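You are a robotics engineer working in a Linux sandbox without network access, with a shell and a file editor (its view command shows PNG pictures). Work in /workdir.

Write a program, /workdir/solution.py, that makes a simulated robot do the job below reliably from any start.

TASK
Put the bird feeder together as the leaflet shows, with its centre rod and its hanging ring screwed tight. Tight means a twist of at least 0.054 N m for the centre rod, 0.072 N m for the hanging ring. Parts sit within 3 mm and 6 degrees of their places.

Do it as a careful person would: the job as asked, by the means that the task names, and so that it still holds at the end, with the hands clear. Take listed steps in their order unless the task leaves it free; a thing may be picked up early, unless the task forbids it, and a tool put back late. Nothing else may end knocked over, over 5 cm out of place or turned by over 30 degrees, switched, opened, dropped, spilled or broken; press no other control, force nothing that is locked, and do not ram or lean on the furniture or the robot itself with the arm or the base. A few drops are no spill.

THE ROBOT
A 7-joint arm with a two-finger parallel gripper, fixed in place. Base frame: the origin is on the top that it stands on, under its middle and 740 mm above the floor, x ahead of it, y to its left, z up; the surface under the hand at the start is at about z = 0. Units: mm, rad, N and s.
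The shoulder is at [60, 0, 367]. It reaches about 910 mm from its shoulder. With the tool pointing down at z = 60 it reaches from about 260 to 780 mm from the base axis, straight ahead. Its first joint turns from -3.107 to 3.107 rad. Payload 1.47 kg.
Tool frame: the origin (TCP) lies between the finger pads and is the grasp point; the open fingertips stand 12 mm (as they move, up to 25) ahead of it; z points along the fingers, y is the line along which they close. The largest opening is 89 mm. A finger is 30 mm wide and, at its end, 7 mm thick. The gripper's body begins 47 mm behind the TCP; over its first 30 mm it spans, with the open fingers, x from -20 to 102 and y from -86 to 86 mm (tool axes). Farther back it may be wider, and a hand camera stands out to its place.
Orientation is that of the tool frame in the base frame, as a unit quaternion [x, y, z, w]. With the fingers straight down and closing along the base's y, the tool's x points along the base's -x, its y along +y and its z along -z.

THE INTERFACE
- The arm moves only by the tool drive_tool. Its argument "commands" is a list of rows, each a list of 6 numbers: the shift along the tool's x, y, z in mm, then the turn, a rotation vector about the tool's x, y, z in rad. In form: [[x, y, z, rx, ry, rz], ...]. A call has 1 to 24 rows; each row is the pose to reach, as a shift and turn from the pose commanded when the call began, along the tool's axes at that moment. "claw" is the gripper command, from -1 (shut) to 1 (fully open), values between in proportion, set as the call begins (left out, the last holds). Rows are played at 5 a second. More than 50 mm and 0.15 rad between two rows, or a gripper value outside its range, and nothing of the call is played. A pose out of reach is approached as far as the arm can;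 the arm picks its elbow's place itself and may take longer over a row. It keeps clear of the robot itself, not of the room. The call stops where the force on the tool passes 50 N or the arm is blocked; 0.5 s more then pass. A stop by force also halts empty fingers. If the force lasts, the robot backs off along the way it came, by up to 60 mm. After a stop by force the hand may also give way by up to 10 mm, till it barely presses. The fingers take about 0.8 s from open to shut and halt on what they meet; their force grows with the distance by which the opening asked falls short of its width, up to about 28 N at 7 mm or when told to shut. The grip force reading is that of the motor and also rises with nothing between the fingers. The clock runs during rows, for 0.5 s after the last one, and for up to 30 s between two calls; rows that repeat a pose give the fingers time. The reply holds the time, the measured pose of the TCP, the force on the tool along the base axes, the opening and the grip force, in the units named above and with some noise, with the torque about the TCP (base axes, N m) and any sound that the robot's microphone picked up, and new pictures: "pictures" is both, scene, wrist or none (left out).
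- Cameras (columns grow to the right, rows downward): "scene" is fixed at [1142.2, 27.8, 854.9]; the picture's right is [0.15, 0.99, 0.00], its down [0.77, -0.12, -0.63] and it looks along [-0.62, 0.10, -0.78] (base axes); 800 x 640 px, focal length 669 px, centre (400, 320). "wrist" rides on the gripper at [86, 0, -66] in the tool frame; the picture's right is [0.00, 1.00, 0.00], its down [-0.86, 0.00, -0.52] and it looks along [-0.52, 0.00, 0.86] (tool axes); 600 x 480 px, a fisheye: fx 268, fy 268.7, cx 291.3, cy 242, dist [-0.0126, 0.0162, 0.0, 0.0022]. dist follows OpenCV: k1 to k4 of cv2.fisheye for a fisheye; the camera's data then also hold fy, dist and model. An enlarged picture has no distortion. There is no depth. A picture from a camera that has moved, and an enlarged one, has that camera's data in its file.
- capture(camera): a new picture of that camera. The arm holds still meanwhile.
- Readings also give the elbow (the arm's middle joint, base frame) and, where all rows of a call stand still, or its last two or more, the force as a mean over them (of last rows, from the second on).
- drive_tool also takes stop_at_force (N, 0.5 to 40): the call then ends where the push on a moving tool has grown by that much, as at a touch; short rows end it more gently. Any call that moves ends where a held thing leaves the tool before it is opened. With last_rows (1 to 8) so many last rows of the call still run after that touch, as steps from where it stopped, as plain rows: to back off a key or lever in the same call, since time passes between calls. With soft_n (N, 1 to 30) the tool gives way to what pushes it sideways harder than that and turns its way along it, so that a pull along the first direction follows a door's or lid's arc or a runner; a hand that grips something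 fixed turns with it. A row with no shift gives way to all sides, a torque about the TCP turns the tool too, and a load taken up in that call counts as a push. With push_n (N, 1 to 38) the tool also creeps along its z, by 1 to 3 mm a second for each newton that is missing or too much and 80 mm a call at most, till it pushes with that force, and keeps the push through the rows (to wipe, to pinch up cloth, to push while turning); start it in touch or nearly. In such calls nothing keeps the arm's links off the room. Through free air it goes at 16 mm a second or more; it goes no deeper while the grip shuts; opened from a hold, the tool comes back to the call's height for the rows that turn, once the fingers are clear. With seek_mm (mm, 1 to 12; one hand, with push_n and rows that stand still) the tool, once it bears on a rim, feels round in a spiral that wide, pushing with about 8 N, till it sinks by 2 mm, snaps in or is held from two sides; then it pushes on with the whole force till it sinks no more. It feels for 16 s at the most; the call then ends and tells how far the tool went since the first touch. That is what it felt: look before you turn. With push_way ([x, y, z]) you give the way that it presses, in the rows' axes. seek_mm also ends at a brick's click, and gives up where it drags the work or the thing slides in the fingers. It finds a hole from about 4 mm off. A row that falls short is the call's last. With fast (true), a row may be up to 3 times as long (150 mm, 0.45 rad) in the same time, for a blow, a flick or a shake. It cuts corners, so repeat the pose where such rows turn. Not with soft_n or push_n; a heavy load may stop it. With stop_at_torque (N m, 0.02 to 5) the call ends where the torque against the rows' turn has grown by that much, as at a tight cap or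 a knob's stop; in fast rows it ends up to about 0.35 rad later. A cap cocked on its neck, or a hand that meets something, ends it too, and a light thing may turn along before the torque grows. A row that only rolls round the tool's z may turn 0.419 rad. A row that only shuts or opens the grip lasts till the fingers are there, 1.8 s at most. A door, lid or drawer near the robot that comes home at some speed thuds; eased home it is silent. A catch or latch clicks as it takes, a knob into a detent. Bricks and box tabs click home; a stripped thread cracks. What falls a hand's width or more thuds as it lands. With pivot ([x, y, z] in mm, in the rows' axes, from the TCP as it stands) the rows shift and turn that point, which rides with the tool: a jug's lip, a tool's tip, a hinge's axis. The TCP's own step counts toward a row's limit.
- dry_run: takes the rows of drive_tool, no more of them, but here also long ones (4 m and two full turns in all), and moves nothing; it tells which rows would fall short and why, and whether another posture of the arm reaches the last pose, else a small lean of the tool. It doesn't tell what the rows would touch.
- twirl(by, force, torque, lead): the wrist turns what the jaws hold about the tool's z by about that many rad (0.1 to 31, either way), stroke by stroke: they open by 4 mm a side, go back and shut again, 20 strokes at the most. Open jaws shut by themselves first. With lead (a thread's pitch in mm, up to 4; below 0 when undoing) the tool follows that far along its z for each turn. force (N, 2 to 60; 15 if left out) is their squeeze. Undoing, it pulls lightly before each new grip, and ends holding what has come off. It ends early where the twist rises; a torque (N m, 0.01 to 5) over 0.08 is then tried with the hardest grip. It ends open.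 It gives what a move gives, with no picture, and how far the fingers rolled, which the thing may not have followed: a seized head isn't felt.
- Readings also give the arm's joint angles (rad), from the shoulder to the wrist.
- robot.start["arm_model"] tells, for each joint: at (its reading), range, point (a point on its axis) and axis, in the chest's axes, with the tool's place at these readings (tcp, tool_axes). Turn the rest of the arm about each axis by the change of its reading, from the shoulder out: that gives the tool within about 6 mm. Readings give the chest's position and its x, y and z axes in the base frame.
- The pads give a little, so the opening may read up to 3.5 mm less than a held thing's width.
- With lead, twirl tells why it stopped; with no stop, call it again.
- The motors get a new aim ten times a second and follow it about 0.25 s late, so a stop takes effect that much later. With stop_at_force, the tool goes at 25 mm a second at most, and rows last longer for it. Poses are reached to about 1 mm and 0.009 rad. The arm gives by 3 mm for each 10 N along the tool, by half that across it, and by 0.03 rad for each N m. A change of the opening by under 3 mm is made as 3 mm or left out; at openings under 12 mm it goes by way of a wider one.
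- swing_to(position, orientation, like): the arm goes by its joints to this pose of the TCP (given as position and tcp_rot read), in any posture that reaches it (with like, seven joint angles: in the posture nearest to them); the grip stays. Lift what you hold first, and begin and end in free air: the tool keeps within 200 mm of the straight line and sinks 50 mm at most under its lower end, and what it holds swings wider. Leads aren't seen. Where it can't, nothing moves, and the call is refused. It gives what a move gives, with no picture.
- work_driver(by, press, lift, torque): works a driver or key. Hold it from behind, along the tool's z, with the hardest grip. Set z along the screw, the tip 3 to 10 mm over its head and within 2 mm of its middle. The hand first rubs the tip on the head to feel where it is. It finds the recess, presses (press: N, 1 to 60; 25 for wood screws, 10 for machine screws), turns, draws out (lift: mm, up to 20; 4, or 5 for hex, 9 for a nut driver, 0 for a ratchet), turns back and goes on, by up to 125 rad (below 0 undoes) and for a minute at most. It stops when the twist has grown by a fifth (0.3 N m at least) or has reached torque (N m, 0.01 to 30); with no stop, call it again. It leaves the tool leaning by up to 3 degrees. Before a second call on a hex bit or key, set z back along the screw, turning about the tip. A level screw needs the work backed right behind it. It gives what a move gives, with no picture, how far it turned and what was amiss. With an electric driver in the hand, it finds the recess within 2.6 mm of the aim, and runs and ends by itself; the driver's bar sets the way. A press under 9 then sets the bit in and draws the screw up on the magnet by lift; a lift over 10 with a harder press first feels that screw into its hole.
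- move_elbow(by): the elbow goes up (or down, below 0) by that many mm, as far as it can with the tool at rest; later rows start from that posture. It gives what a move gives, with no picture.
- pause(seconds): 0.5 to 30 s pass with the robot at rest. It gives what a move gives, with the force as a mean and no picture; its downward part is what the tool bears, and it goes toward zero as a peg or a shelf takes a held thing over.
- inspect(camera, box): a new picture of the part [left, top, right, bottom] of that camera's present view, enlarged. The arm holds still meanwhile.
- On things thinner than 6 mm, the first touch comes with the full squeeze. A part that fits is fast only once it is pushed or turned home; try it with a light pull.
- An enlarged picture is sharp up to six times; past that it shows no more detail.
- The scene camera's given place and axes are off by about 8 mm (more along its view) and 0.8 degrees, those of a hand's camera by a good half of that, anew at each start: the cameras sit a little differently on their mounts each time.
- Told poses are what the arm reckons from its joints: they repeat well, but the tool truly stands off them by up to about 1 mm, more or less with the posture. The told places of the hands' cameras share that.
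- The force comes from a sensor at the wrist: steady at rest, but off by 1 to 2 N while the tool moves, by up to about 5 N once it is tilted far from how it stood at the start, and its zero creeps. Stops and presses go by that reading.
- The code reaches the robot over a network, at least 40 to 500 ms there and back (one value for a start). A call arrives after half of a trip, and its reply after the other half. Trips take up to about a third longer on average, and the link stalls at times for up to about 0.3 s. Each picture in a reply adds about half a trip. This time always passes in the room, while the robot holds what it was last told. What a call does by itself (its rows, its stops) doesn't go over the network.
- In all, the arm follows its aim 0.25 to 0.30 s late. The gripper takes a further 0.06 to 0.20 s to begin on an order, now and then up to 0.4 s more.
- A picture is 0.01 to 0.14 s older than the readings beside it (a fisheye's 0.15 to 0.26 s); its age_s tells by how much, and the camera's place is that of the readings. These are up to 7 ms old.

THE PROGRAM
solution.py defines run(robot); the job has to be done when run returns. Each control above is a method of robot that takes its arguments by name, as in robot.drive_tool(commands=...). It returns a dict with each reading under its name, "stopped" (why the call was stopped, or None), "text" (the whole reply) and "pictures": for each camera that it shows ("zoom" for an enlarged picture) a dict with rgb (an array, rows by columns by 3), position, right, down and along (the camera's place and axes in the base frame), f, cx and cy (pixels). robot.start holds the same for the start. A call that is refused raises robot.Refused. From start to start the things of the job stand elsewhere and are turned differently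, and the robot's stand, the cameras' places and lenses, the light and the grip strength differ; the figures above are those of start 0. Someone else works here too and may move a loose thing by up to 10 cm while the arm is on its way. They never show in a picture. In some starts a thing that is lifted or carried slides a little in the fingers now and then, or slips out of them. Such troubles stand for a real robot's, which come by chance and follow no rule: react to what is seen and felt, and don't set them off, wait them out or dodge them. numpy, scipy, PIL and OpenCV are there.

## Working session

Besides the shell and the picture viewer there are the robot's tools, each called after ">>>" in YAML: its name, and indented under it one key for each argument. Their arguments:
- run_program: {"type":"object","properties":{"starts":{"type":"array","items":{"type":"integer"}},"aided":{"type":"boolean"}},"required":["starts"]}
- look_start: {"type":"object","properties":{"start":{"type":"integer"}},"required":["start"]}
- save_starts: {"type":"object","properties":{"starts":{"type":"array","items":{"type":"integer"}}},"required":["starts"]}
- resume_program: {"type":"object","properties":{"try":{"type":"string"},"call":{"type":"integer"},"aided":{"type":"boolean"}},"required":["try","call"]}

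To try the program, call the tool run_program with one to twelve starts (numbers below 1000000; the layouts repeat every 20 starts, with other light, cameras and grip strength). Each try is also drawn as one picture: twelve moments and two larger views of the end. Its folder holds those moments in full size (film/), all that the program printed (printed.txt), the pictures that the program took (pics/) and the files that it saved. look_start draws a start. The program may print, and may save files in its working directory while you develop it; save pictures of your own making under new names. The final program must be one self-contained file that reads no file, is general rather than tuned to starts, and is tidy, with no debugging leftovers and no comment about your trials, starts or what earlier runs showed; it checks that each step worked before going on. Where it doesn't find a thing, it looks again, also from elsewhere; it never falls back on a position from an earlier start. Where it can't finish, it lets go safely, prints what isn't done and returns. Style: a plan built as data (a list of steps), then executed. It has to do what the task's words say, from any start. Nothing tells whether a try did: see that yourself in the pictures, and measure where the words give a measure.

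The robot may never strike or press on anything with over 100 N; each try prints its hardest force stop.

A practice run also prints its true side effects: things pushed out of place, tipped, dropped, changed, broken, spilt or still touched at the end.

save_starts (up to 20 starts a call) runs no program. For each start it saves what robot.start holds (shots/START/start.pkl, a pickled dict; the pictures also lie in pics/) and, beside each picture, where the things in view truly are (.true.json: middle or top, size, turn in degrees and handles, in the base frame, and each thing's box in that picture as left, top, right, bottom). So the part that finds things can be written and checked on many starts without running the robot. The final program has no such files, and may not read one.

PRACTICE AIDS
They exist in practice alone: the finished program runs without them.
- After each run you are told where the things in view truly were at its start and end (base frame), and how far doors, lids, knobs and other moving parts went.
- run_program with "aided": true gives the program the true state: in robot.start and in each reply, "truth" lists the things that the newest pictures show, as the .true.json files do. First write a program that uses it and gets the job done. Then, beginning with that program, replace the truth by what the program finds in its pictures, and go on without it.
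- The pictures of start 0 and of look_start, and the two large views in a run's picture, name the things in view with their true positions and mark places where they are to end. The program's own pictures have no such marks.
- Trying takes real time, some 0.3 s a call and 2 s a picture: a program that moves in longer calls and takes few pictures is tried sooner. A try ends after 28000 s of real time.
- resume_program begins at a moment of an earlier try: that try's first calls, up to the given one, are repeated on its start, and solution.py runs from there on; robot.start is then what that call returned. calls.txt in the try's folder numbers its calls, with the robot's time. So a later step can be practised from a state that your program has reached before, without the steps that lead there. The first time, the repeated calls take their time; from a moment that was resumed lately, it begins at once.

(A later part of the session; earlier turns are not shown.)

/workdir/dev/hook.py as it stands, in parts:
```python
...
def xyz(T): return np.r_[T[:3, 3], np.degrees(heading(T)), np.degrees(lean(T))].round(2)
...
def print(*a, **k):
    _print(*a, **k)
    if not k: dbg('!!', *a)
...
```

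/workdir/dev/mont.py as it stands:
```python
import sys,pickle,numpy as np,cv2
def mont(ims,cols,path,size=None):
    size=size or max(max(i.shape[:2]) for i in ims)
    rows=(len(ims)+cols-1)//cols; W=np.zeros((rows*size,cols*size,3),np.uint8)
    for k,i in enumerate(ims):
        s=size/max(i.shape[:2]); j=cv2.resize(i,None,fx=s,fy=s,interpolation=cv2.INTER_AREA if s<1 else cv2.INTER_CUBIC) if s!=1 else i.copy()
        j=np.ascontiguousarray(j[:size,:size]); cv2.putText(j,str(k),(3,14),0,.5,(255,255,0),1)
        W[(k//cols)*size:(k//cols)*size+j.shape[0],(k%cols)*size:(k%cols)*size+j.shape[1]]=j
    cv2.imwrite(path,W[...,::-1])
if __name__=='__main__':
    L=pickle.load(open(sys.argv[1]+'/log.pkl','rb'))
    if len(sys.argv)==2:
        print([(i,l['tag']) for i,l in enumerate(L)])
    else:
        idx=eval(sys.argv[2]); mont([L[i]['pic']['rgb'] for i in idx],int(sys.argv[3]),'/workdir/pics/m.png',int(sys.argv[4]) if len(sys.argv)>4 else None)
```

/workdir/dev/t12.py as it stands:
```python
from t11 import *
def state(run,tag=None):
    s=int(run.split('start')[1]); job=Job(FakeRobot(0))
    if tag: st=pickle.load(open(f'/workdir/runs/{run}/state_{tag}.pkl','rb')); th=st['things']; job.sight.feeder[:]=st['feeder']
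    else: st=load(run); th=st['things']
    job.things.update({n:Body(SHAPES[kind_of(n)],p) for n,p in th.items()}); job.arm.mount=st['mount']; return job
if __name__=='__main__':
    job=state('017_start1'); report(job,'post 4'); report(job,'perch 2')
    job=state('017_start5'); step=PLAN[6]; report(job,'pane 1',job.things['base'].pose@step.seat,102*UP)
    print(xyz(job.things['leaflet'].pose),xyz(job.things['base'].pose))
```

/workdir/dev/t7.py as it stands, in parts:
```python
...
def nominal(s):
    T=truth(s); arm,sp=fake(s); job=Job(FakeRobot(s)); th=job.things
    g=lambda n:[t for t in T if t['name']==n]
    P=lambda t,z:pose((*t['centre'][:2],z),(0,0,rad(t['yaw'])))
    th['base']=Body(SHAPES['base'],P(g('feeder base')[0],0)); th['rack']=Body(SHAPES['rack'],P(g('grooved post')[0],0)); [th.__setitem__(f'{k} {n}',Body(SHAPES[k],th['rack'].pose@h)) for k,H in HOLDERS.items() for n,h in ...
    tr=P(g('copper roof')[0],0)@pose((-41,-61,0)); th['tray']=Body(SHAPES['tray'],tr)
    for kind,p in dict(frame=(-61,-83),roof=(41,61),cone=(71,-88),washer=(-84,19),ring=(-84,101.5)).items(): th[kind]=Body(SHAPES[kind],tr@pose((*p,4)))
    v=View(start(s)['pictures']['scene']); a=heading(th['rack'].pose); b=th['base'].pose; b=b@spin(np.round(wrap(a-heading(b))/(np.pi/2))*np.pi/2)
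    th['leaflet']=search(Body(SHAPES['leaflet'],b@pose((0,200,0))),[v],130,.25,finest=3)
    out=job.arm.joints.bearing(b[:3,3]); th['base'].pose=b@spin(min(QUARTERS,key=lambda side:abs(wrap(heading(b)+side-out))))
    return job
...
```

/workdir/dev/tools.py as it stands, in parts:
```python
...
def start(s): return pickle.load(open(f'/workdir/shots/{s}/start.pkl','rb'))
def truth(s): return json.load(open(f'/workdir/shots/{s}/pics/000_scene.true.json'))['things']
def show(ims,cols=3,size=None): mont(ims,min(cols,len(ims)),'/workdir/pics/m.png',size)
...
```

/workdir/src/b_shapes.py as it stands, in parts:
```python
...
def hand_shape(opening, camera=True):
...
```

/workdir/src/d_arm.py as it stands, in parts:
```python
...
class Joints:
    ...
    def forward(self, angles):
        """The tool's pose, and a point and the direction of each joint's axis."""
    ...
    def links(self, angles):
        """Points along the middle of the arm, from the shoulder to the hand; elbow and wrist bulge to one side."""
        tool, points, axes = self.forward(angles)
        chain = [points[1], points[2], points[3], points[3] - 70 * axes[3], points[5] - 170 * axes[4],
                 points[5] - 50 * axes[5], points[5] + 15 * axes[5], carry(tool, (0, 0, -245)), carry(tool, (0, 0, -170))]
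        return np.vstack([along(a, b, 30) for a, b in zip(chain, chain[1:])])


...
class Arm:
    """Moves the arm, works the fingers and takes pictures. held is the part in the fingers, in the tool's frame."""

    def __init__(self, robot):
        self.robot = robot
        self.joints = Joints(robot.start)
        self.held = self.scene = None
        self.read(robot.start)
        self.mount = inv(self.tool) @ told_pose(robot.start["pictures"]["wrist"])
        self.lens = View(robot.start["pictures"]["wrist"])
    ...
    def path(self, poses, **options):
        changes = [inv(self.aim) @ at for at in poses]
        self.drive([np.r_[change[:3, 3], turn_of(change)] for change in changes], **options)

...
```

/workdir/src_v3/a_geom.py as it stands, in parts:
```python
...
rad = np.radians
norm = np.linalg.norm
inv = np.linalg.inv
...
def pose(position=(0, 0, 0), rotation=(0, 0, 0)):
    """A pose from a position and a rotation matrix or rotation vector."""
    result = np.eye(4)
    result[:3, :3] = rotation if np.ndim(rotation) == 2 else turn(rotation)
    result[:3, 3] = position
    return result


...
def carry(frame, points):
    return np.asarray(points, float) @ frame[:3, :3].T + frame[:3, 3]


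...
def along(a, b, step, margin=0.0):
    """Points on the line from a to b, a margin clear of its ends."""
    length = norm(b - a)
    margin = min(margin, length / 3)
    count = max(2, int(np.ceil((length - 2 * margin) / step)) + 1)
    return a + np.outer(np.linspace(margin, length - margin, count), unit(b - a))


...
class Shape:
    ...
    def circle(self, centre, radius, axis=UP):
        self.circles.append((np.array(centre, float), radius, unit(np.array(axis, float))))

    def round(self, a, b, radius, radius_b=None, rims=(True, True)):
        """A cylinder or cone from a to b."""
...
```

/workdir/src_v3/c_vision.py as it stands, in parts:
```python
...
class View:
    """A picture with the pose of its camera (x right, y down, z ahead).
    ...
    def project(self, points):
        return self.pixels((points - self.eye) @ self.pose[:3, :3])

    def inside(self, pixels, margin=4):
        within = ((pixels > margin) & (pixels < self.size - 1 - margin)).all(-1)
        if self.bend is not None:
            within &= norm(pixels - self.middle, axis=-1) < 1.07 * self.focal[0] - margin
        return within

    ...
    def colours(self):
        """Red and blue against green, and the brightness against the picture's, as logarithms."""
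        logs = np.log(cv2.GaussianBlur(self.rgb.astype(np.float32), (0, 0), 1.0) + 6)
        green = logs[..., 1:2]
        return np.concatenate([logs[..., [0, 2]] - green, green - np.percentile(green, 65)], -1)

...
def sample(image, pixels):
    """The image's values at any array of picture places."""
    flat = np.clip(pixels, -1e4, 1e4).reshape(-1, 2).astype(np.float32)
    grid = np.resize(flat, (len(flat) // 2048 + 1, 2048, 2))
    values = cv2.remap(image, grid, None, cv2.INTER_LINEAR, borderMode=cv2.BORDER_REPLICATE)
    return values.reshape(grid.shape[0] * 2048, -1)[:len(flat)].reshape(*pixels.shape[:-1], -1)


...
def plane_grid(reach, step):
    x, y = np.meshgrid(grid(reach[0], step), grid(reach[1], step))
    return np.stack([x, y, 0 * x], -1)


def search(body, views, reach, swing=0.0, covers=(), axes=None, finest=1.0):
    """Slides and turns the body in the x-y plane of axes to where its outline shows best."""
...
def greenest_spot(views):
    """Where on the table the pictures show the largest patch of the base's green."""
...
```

View /workdir/pics/m.png

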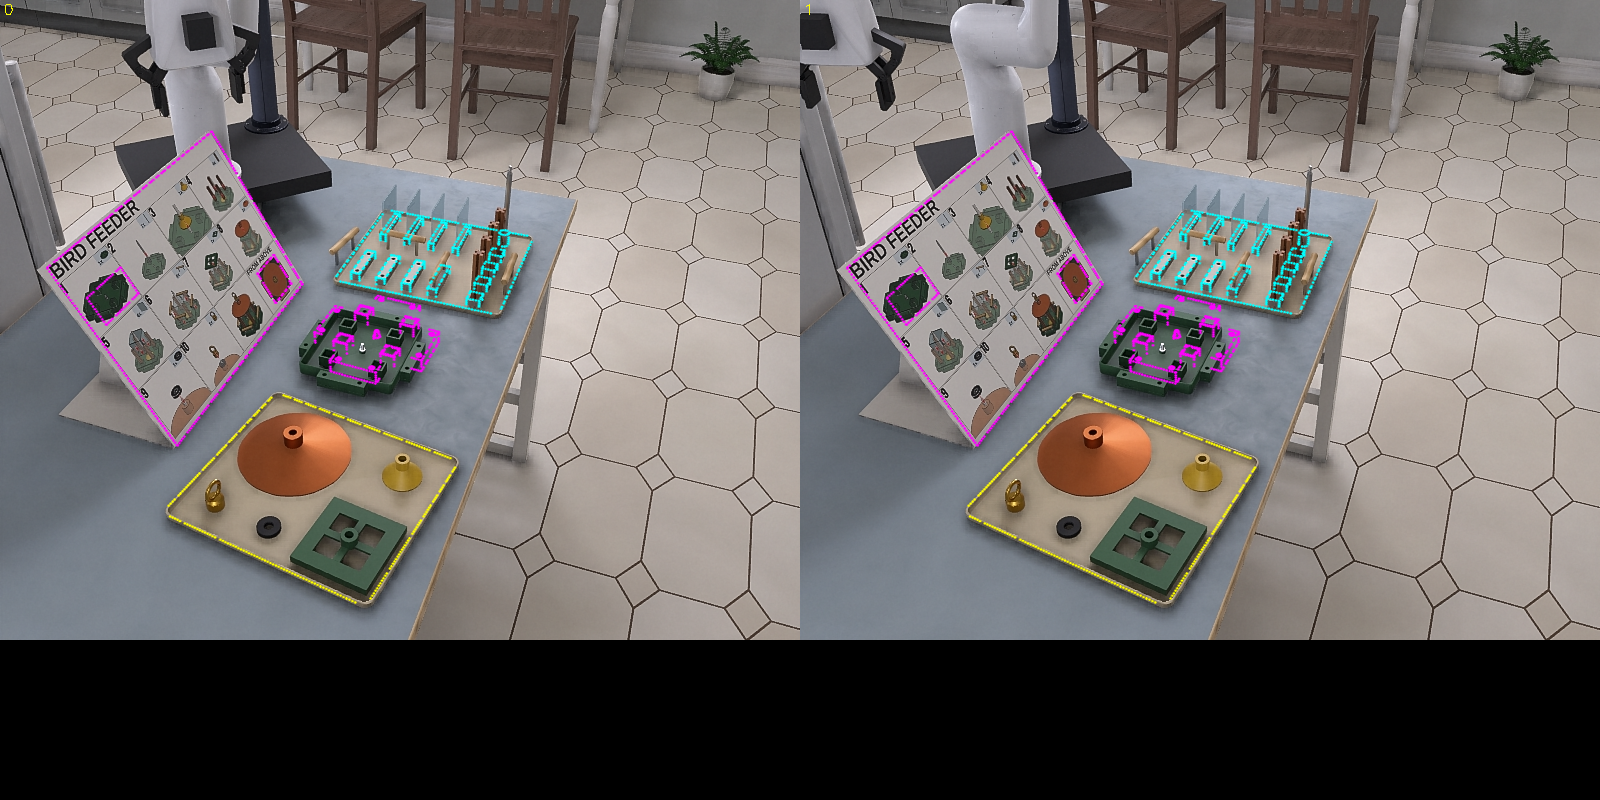

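```bash
cd /workdir/dev; cat > t36.py <<'EOF'
from t12 import *
import re
for run in sys.argv[1:]:
    job=state(run,'survey'); J=job.arm.joints; R=inv(job.things['rack'].pose); H=hand_shape(89).vertices; hs=[]; ls=[]
    for l in open(f'/workdir/runs/{run}/calls.log'):
        m=re.search(r' q \[(.*?)\]',l)
        if not m: continue
        q=np.array(m[1].split(),float); t=J.forward(q)[0]
        hs.append(carry(R@t,H)); ls.append(carry(R,J.links(q)))
    hs=np.vstack(hs); ls=np.vstack(ls)
    print(run[4:],'robot',R[:2,3].round(),'leaflet',xyz(R@job.things['leaflet'].pose)[[0,1,3]].round(),'hand back',hs[hs[:,1].argmax()].round(),'x',hs[:,0].min().round(),hs[:,0].max().round(),'front',hs[:,1].min().round(),'link back',ls[ls[:,1].argmax()].round())
EOF
timeout 500 python3 t36.py 020_start{2,3,5,6,8,9} 022_start{10,11,12,13,16,17,18,19}
```

```text
start2 robot [-577.  379.] leaflet [-163.  271.   -2.] hand back [ 45. 318. 223.] x -763.0 252.0 front -215.0 link back [-531.  517.  626.]
start3 robot [126. 585.] leaflet [-296.  287.    8.] hand back [-78. 343. 507.] x -652.0 361.0 front -122.0 link back [ 16. 701. 604.]
start5 robot [-576.  382.] leaflet [-147.  284.    1.] hand back [112. 382. 261.] x -673.0 274.0 front -215.0 link back [-612.  474.  615.]
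start6 robot [130. 530.] leaflet [-230.  259.    4.] hand back [229. 304. 136.] x -666.0 356.0 front -171.0 link back [ 41. 587. 637.]
start8 robot [176. 535.] leaflet [-278.  298.   -6.] hand back [-199.  400.  508.] x -651.0 357.0 front -132.0 link back [-115.  562.  530.]
start9 robot [-574.  386.] leaflet [-163.  303.    5.] hand back [-233.  353.  202.] x -772.0 251.0 front -185.0 link back [-583.  496.  612.]
start10 robot [112. 585.] leaflet [-289.  282.   -6.] hand back [-209.  353.  229.] x -666.0 355.0 front -174.0 link back [-76. 603. 614.]
start11 robot [128. 484.] leaflet [-216.  305.    1.] hand back [-486.  392.  246.] x -686.0 355.0 front -142.0 link back [161. 572. 618.]
start12 robot [178. 535.] leaflet [-189.  303.    1.] hand back [-573.  441.  328.] x -623.0 357.0 front -130.0 link back [ 77. 647. 609.]
start13 robot [-557.  415.] leaflet [-176.  309.   -2.] hand back [-230.  373.  205.] x -672.0 252.0 front -164.0 link back [-595.  505.  615.]
start16 robot [126. 486.] leaflet [-229.  292.    5.] hand back [-264.  329.  153.] x -677.0 357.0 front -180.0 link back [ 93. 557. 637.]
start17 robot [129. 489.] leaflet [-266.  317.  -10.] hand back [-193.  345.  275.] x -673.0 357.0 front -183.0 link back [ 92. 555. 639.]
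start18 robot [175. 535.] leaflet [-278.  289.   -5.] hand back [-267.  461.  503.] x -650.0 357.0 front -112.0 link back [-161.  559.  424.]
start19 robot [172. 536.] leaflet [-209.  274.   -1.] hand back [-242.  344.  284.] x -651.0 355.0 front -135.0 link back [132. 563. 652.]
```

>>> save_starts:
  starts: [100,101,102,103,104,105,106,108,109,110,111,112,113,114,116,117,118,119,14,11]

```text
shots/100: start.pkl, pics/000_scene.true.json, pics/000_wrist.true.json
shots/101: start.pkl, pics/000_scene.true.json, pics/000_wrist.true.json
start 102: the simulator could not run this start; take another
shots/103: start.pkl, pics/000_scene.true.json, pics/000_wrist.true.json
shots/104: start.pkl, pics/000_scene.true.json, pics/000_wrist.true.json
start 105: the simulator could not run this start; take another
shots/106: start.pkl, pics/000_scene.true.json, pics/000_wrist.true.json
shots/108: start.pkl, pics/000_scene.true.json, pics/000_wrist.true.json
shots/109: start.pkl, pics/000_scene.true.json, pics/000_wrist.true.json
shots/110: start.pkl, pics/000_scene.true.json, pics/000_wrist.true.json
shots/111: start.pkl, pics/000_scene.true.json, pics/000_wrist.true.json
shots/112: start.pkl, pics/000_scene.true.json, pics/000_wrist.true.json
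shots/113: start.pkl, pics/000_scene.true.json, pics/000_wrist.true.json
shots/114: start.pkl, pics/000_scene.true.json, pics/000_wrist.true.json
shots/116: start.pkl, pics/000_scene.true.json, pics/000_wrist.true.json
shots/117: start.pkl, pics/000_scene.true.json, pics/000_wrist.true.json
shots/118: start.pkl, pics/000_scene.true.json, pics/000_wrist.true.json
shots/119: start.pkl, pics/000_scene.true.json, pics/000_wrist.true.json
shots/14: start.pkl, pics/000_scene.true.json, pics/000_wrist.true.json
shots/11: start.pkl, pics/000_scene.true.json, pics/000_wrist.true.json
```

```bash
cd /workdir/dev; cat > t37.py <<'EOF'
from t12 import *
ims=[]
for s in (14,110,2,5):
    T=truth(s); t=[x for x in T if x['name']=='grooved post'][0]; R=pose((*t['centre'][:2],0),(0,0,rad(t['yaw'])))
    v=View(start(s)['pictures']['scene']); im=v.rgb.copy()
    for x in range(-900,301,100):
        for y,c in ((700,(255,0,0)),(750,(0,160,0))):
            u=v.project(carry(R,(x,y,0))); cv2.circle(im,tuple(u.astype(int).tolist()),2,c,-1)
            if y==700: cv2.putText(im,str(x//100),tuple((u+(3,0)).astype(int).tolist()),0,.35,c,1)
    for x in (-100,-200,-300):
        for u in v.project(carry(R,along(np.array([x,750.,-740]),np.array([x,750.,500]),30))): cv2.circle(im,tuple(np.clip(u,-999,999).astype(int).tolist()),1,(0,0,255),-1)
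    ims.append(im)
show(ims,2,800)
EOF
python3 t37.py
```

```text
(no output)
```

View /workdir/pics/m.png

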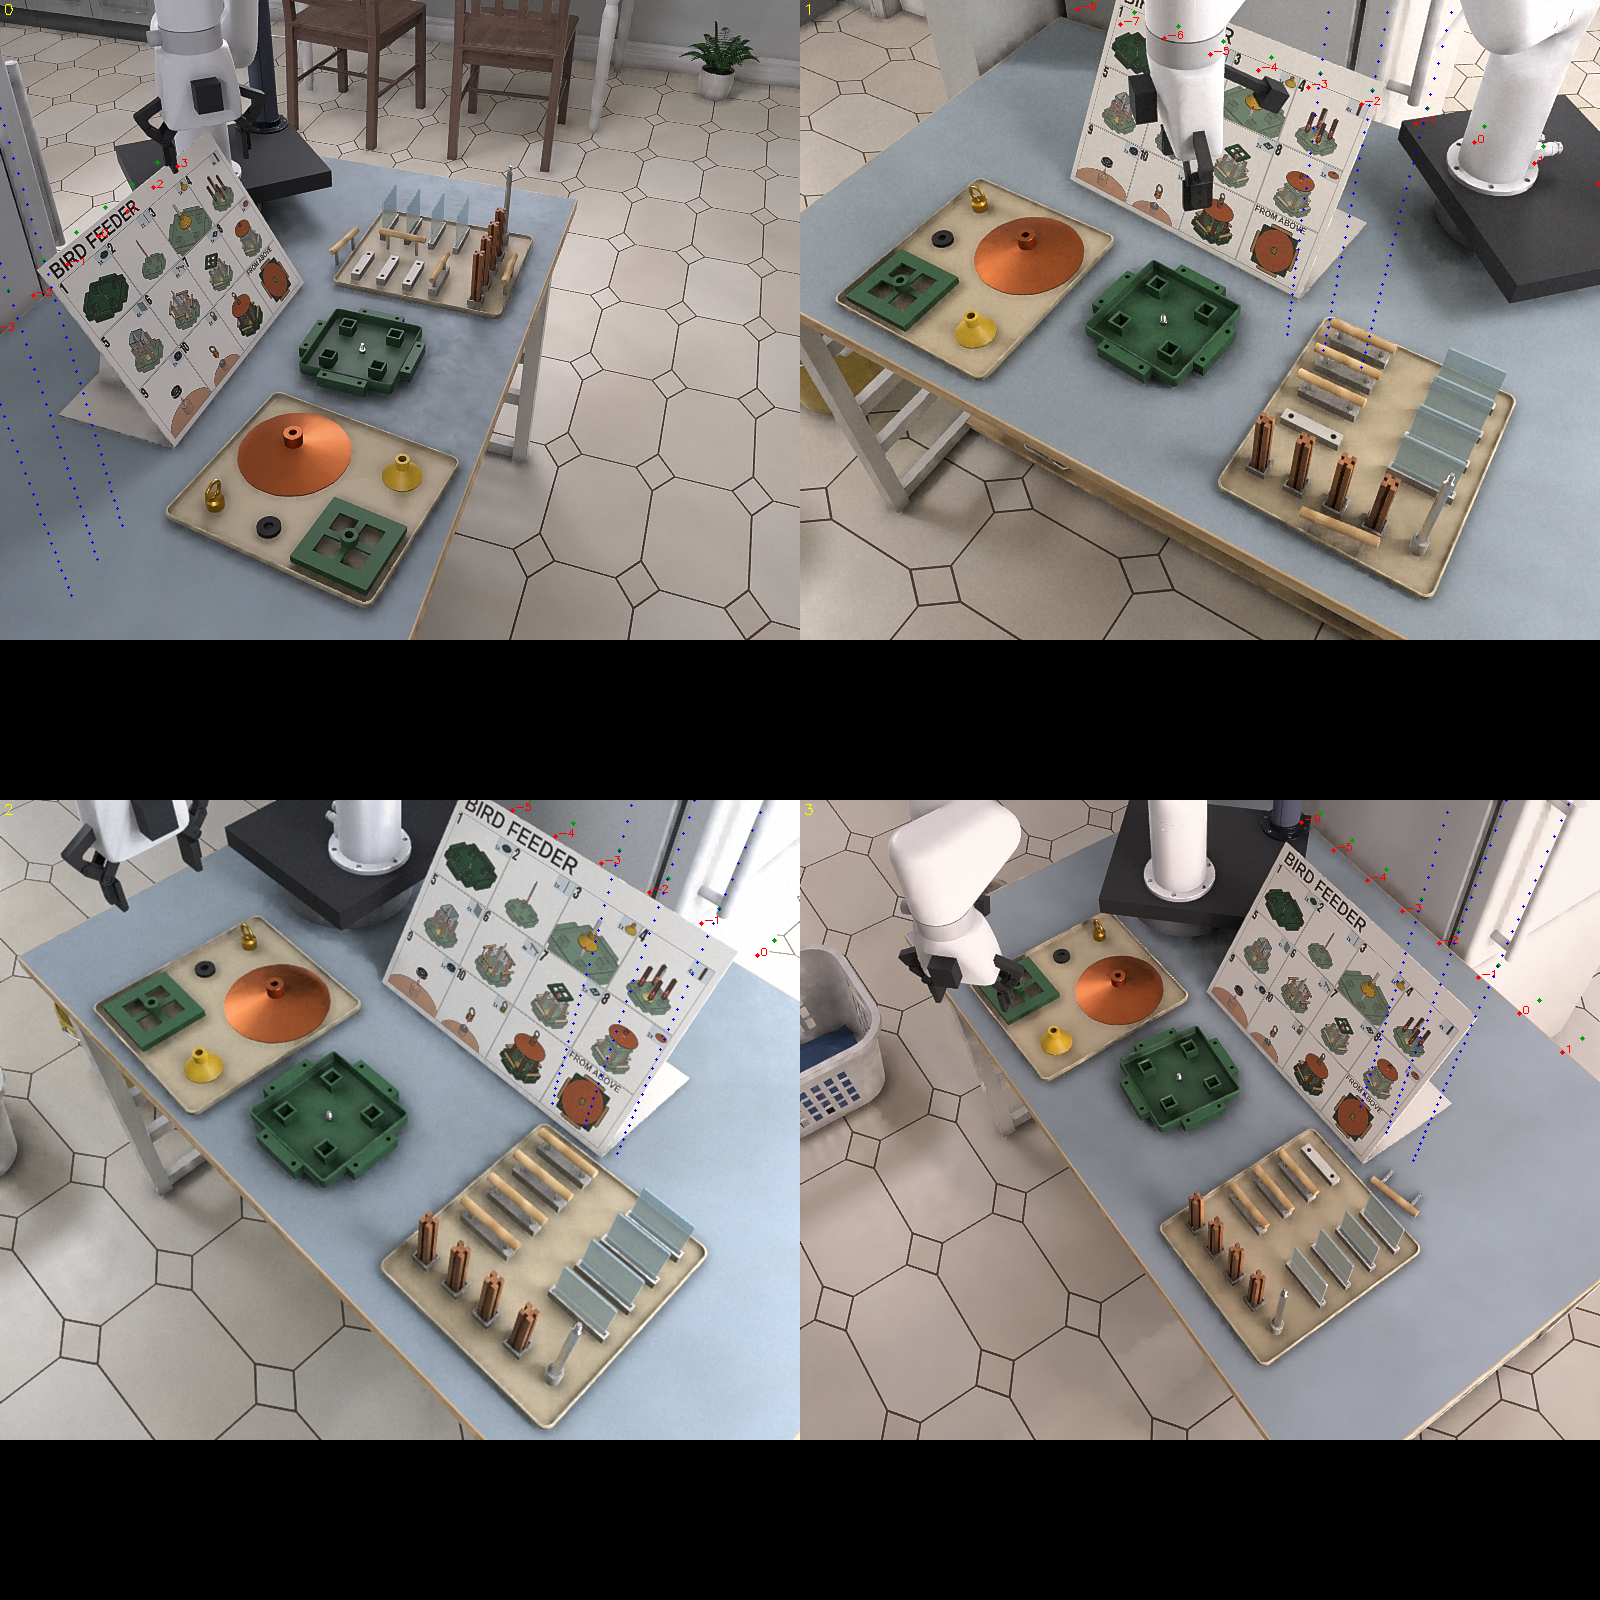

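```bash
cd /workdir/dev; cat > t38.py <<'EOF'
from tools import *
import os
S=sorted(int(s) for s in os.listdir('/workdir/shots') if os.path.exists(f'/workdir/shots/{s}/start.pkl'))
for s in S:
    st=start(s); b=[x for x in truth(s) if x['name']=='feeder base'][0]; out=[]
    for cam in ('scene','wrist'):
        v=View(st['pictures'][cam]); g=greenest_spot([v]); out.append(norm(g[:2]-b['centre'][:2]).round())
        P=np.array(b['centre'])+plane_grid((50,50),10).reshape(-1,3); out.append(np.median(sample(v.colours(),v.project(P))-v.tint,0).round(2))
    print(s,*out)
EOF
timeout 300 python3 t38.py
```

```text
0 9.0 [-0.24 -0.34 -0.95] 13.0 [-0.34 -0.35 -0.75]
1 33.0 [-0.36 -0.34 -0.74] 65.0 [-0.09 -0.11 -0.59]
2 18.0 [-0.34 -0.35 -0.77] 734.0 [-0.19 -0.23 -0.42]
3 52.0 [-0.19 -0.32 -0.7 ] 7.0 [-0.34 -0.4  -0.63]
4 12.0 [-0.31 -0.41 -0.81] 7.0 [-0.24 -0.44 -0.68]
5 9.0 [-0.25 -0.37 -0.76] 30.0 [-0.19 -0.28 -0.51]
6 26.0 [-0.21 -0.25 -0.74] 23.0 [-0.25 -0.32 -0.71]
8 28.0 [-0.15 -0.28 -0.63] 3.0 [-0.33 -0.43 -0.67]
9 30.0 [-0.22 -0.21 -0.73] 13.0 [-0.36 -0.28 -0.67]
11 28.0 [-0.32 -0.39 -0.7 ] 9.0 [-0.35 -0.41 -0.71]
14 60.0 [-0.09 -0.18 -0.46] 4.0 [-0.34 -0.37 -0.61]
20 18.0 [-0.28 -0.36 -0.69] 13.0 [-0.24 -0.32 -0.55]
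21 34.0 [-0.12 -0.32 -0.81] 14.0 [-0.29 -0.43 -0.72]
22 6.0 [-0.27 -0.39 -0.72] 680.0 [-0.18 -0.25 -0.51]
23 7.0 [-0.36 -0.36 -0.63] 7.0 [-0.41 -0.33 -0.63]
24 7.0 [-0.31 -0.4  -0.82] 12.0 [-0.36 -0.43 -0.8 ]
25 9.0 [-0.27 -0.37 -0.79] 30.0 [-0.13 -0.31 -0.63]
26 35.0 [-0.12 -0.34 -0.67] 4.0 [-0.28 -0.46 -0.73]
28 34.0 [-0.15 -0.33 -0.66] 16.0 [-0.28 -0.32 -0.58]
29 5.0 [-0.35 -0.42 -0.73] 15.0 [-0.22 -0.37 -0.64]
41 11.0 [-0.27 -0.4  -0.89] 11.0 [-0.33 -0.44 -0.69]
44 29.0 [-0.26 -0.34 -0.66] 4.0 [-0.34 -0.39 -0.63]
45 18.0 [-0.3  -0.39 -0.7 ] 9.0 [-0.27 -0.35 -0.61]
48 15.0 [-0.09 -0.27 -0.77] 7.0 [-0.3  -0.42 -0.93]
100 28.0 [-0.15 -0.37 -0.7 ] 8.0 [-0.28 -0.43 -0.66]
101 5.0 [-0.3  -0.34 -0.72] 63.0 [-0.07 -0.17 -0.7 ]
103 12.0 [-0.18 -0.3  -0.66] 34.0 [-0.08 -0.21 -0.46]
104 12.0 [-0.22 -0.34 -0.82] 50.0 [-0.11 -0.2  -0.56]
106 28.0 [-0.18 -0.31 -0.55] 14.0 [-0.3  -0.43 -0.69]
108 37.0 [-0.11 -0.24 -0.65] 18.0 [-0.21 -0.37 -0.64]
109 9.0 [-0.2  -0.34 -0.8 ] 15.0 [-0.26 -0.37 -0.66]
110 16.0 [-0.32 -0.41 -0.61] 11.0 [-0.32 -0.36 -0.56]
111 18.0 [-0.33 -0.29 -0.8 ] 22.0 [-0.21 -0.34 -0.63]
112 16.0 [-0.25 -0.33 -0.88] 40.0 [-0.08 -0.27 -0.83]
113 12.0 [-0.25 -0.37 -0.83] 14.0 [-0.32 -0.5  -0.68]
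114 11.0 [-0.34 -0.37 -0.73] 6.0 [-0.4  -0.39 -0.66]
116 16.0 [-0.18 -0.29 -0.58] 28.0 [-0.21 -0.36 -0.54]
117 542.0 [-0.09 -0.22 -0.42] 10.0 [-0.25 -0.44 -0.55]
118 19.0 [-0.23 -0.22 -0.68] 11.0 [-0.4  -0.22 -0.69]
119 21.0 [-0.19 -0.23 -0.65] 13.0 [-0.3  -0.39 -0.66]
```

```bash
cd /workdir/dev; cat > t38.py <<'EOF'
from tools import *
import os
S=sorted(int(s) for s in os.listdir('/workdir/shots') if os.path.exists(f'/workdir/shots/{s}/start.pkl'))
def peaks(v,img,n=4):
    points=plane_grid((700, 900), 6.0) + (400, 0, 14); px=v.project(points)
    g=cv2.GaussianBlur((sample(img.astype(np.float32),px)[...,0]*v.inside(px)).astype(np.float32),(0,0),7.5); out=[]
    for _ in range(n):
        p=points.reshape(-1,3)[g.argmax()]; out.append(p); g[norm(points-p,axis=2)<130]=0
    return np.array(out)
def gauss(m,sp): return lambda v: np.exp(-.5*(((v.colours()-v.tint-m)/sp)**2).sum(-1))
F=dict(old=gauss((-.42,-.4,0),(.2,.16,9)),new=gauss((-.27,-.33,-.7),(.15,.14,.35)),new2=gauss((-.22,-.3,-.7),(.18,.16,.3)),
  mx=lambda v: np.clip(-(v.colours()-v.tint)[...,:2].max(-1)/.15,0,1), mxd=lambda v: np.clip(-(v.colours()-v.tint)[...,:2].max(-1)/.12+.3,0,1)*np.clip(-v.colours()[...,2]/.45,0,1))
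R={(k,c):[] for k in F for c in ('scene','wrist')}
for s in S:
    st=start(s); b=[x for x in truth(s) if x['name']=='feeder base'][0]
    for cam in ('scene','wrist'):
        v=View(st['pictures'][cam])
        for k,f in F.items():
            d=norm(peaks(v,f(v))[:,:2]-b['centre'][:2],axis=1); R[k,cam].append((d.min(),d.argmin()))
for k,r in R.items():
    r=np.array(r); print(k,np.sort(r[:,0])[[20,-5,-4,-3,-2,-1]].round(),np.bincount(r[:,1].astype(int)))
EOF
timeout 300 python3 t38.py
```

```text
('old', 'scene') [18. 35. 37. 40. 52. 60.] [39  1]
('old', 'wrist') [13. 34. 40. 50. 63. 65.] [38  1  1]
('new', 'scene') [16. 29. 32. 32. 33. 42.] [38  2]
('new', 'wrist') [ 9. 28. 32. 34. 54. 58.] [37  3]
('new2', 'scene') [16. 28. 29. 32. 33. 34.] [40]
('new2', 'wrist') [ 9. 20. 33. 34. 52. 54.] [37  3]
('mx', 'scene') [12. 26. 32. 33. 34. 37.] [40]
('mx', 'wrist') [ 7. 24. 40. 41. 44. 44.] [39  1]
('mxd', 'scene') [13. 28. 32. 32. 34. 38.] [40]
('mxd', 'wrist') [ 7. 18. 34. 37. 41. 41.] [39  1]
```

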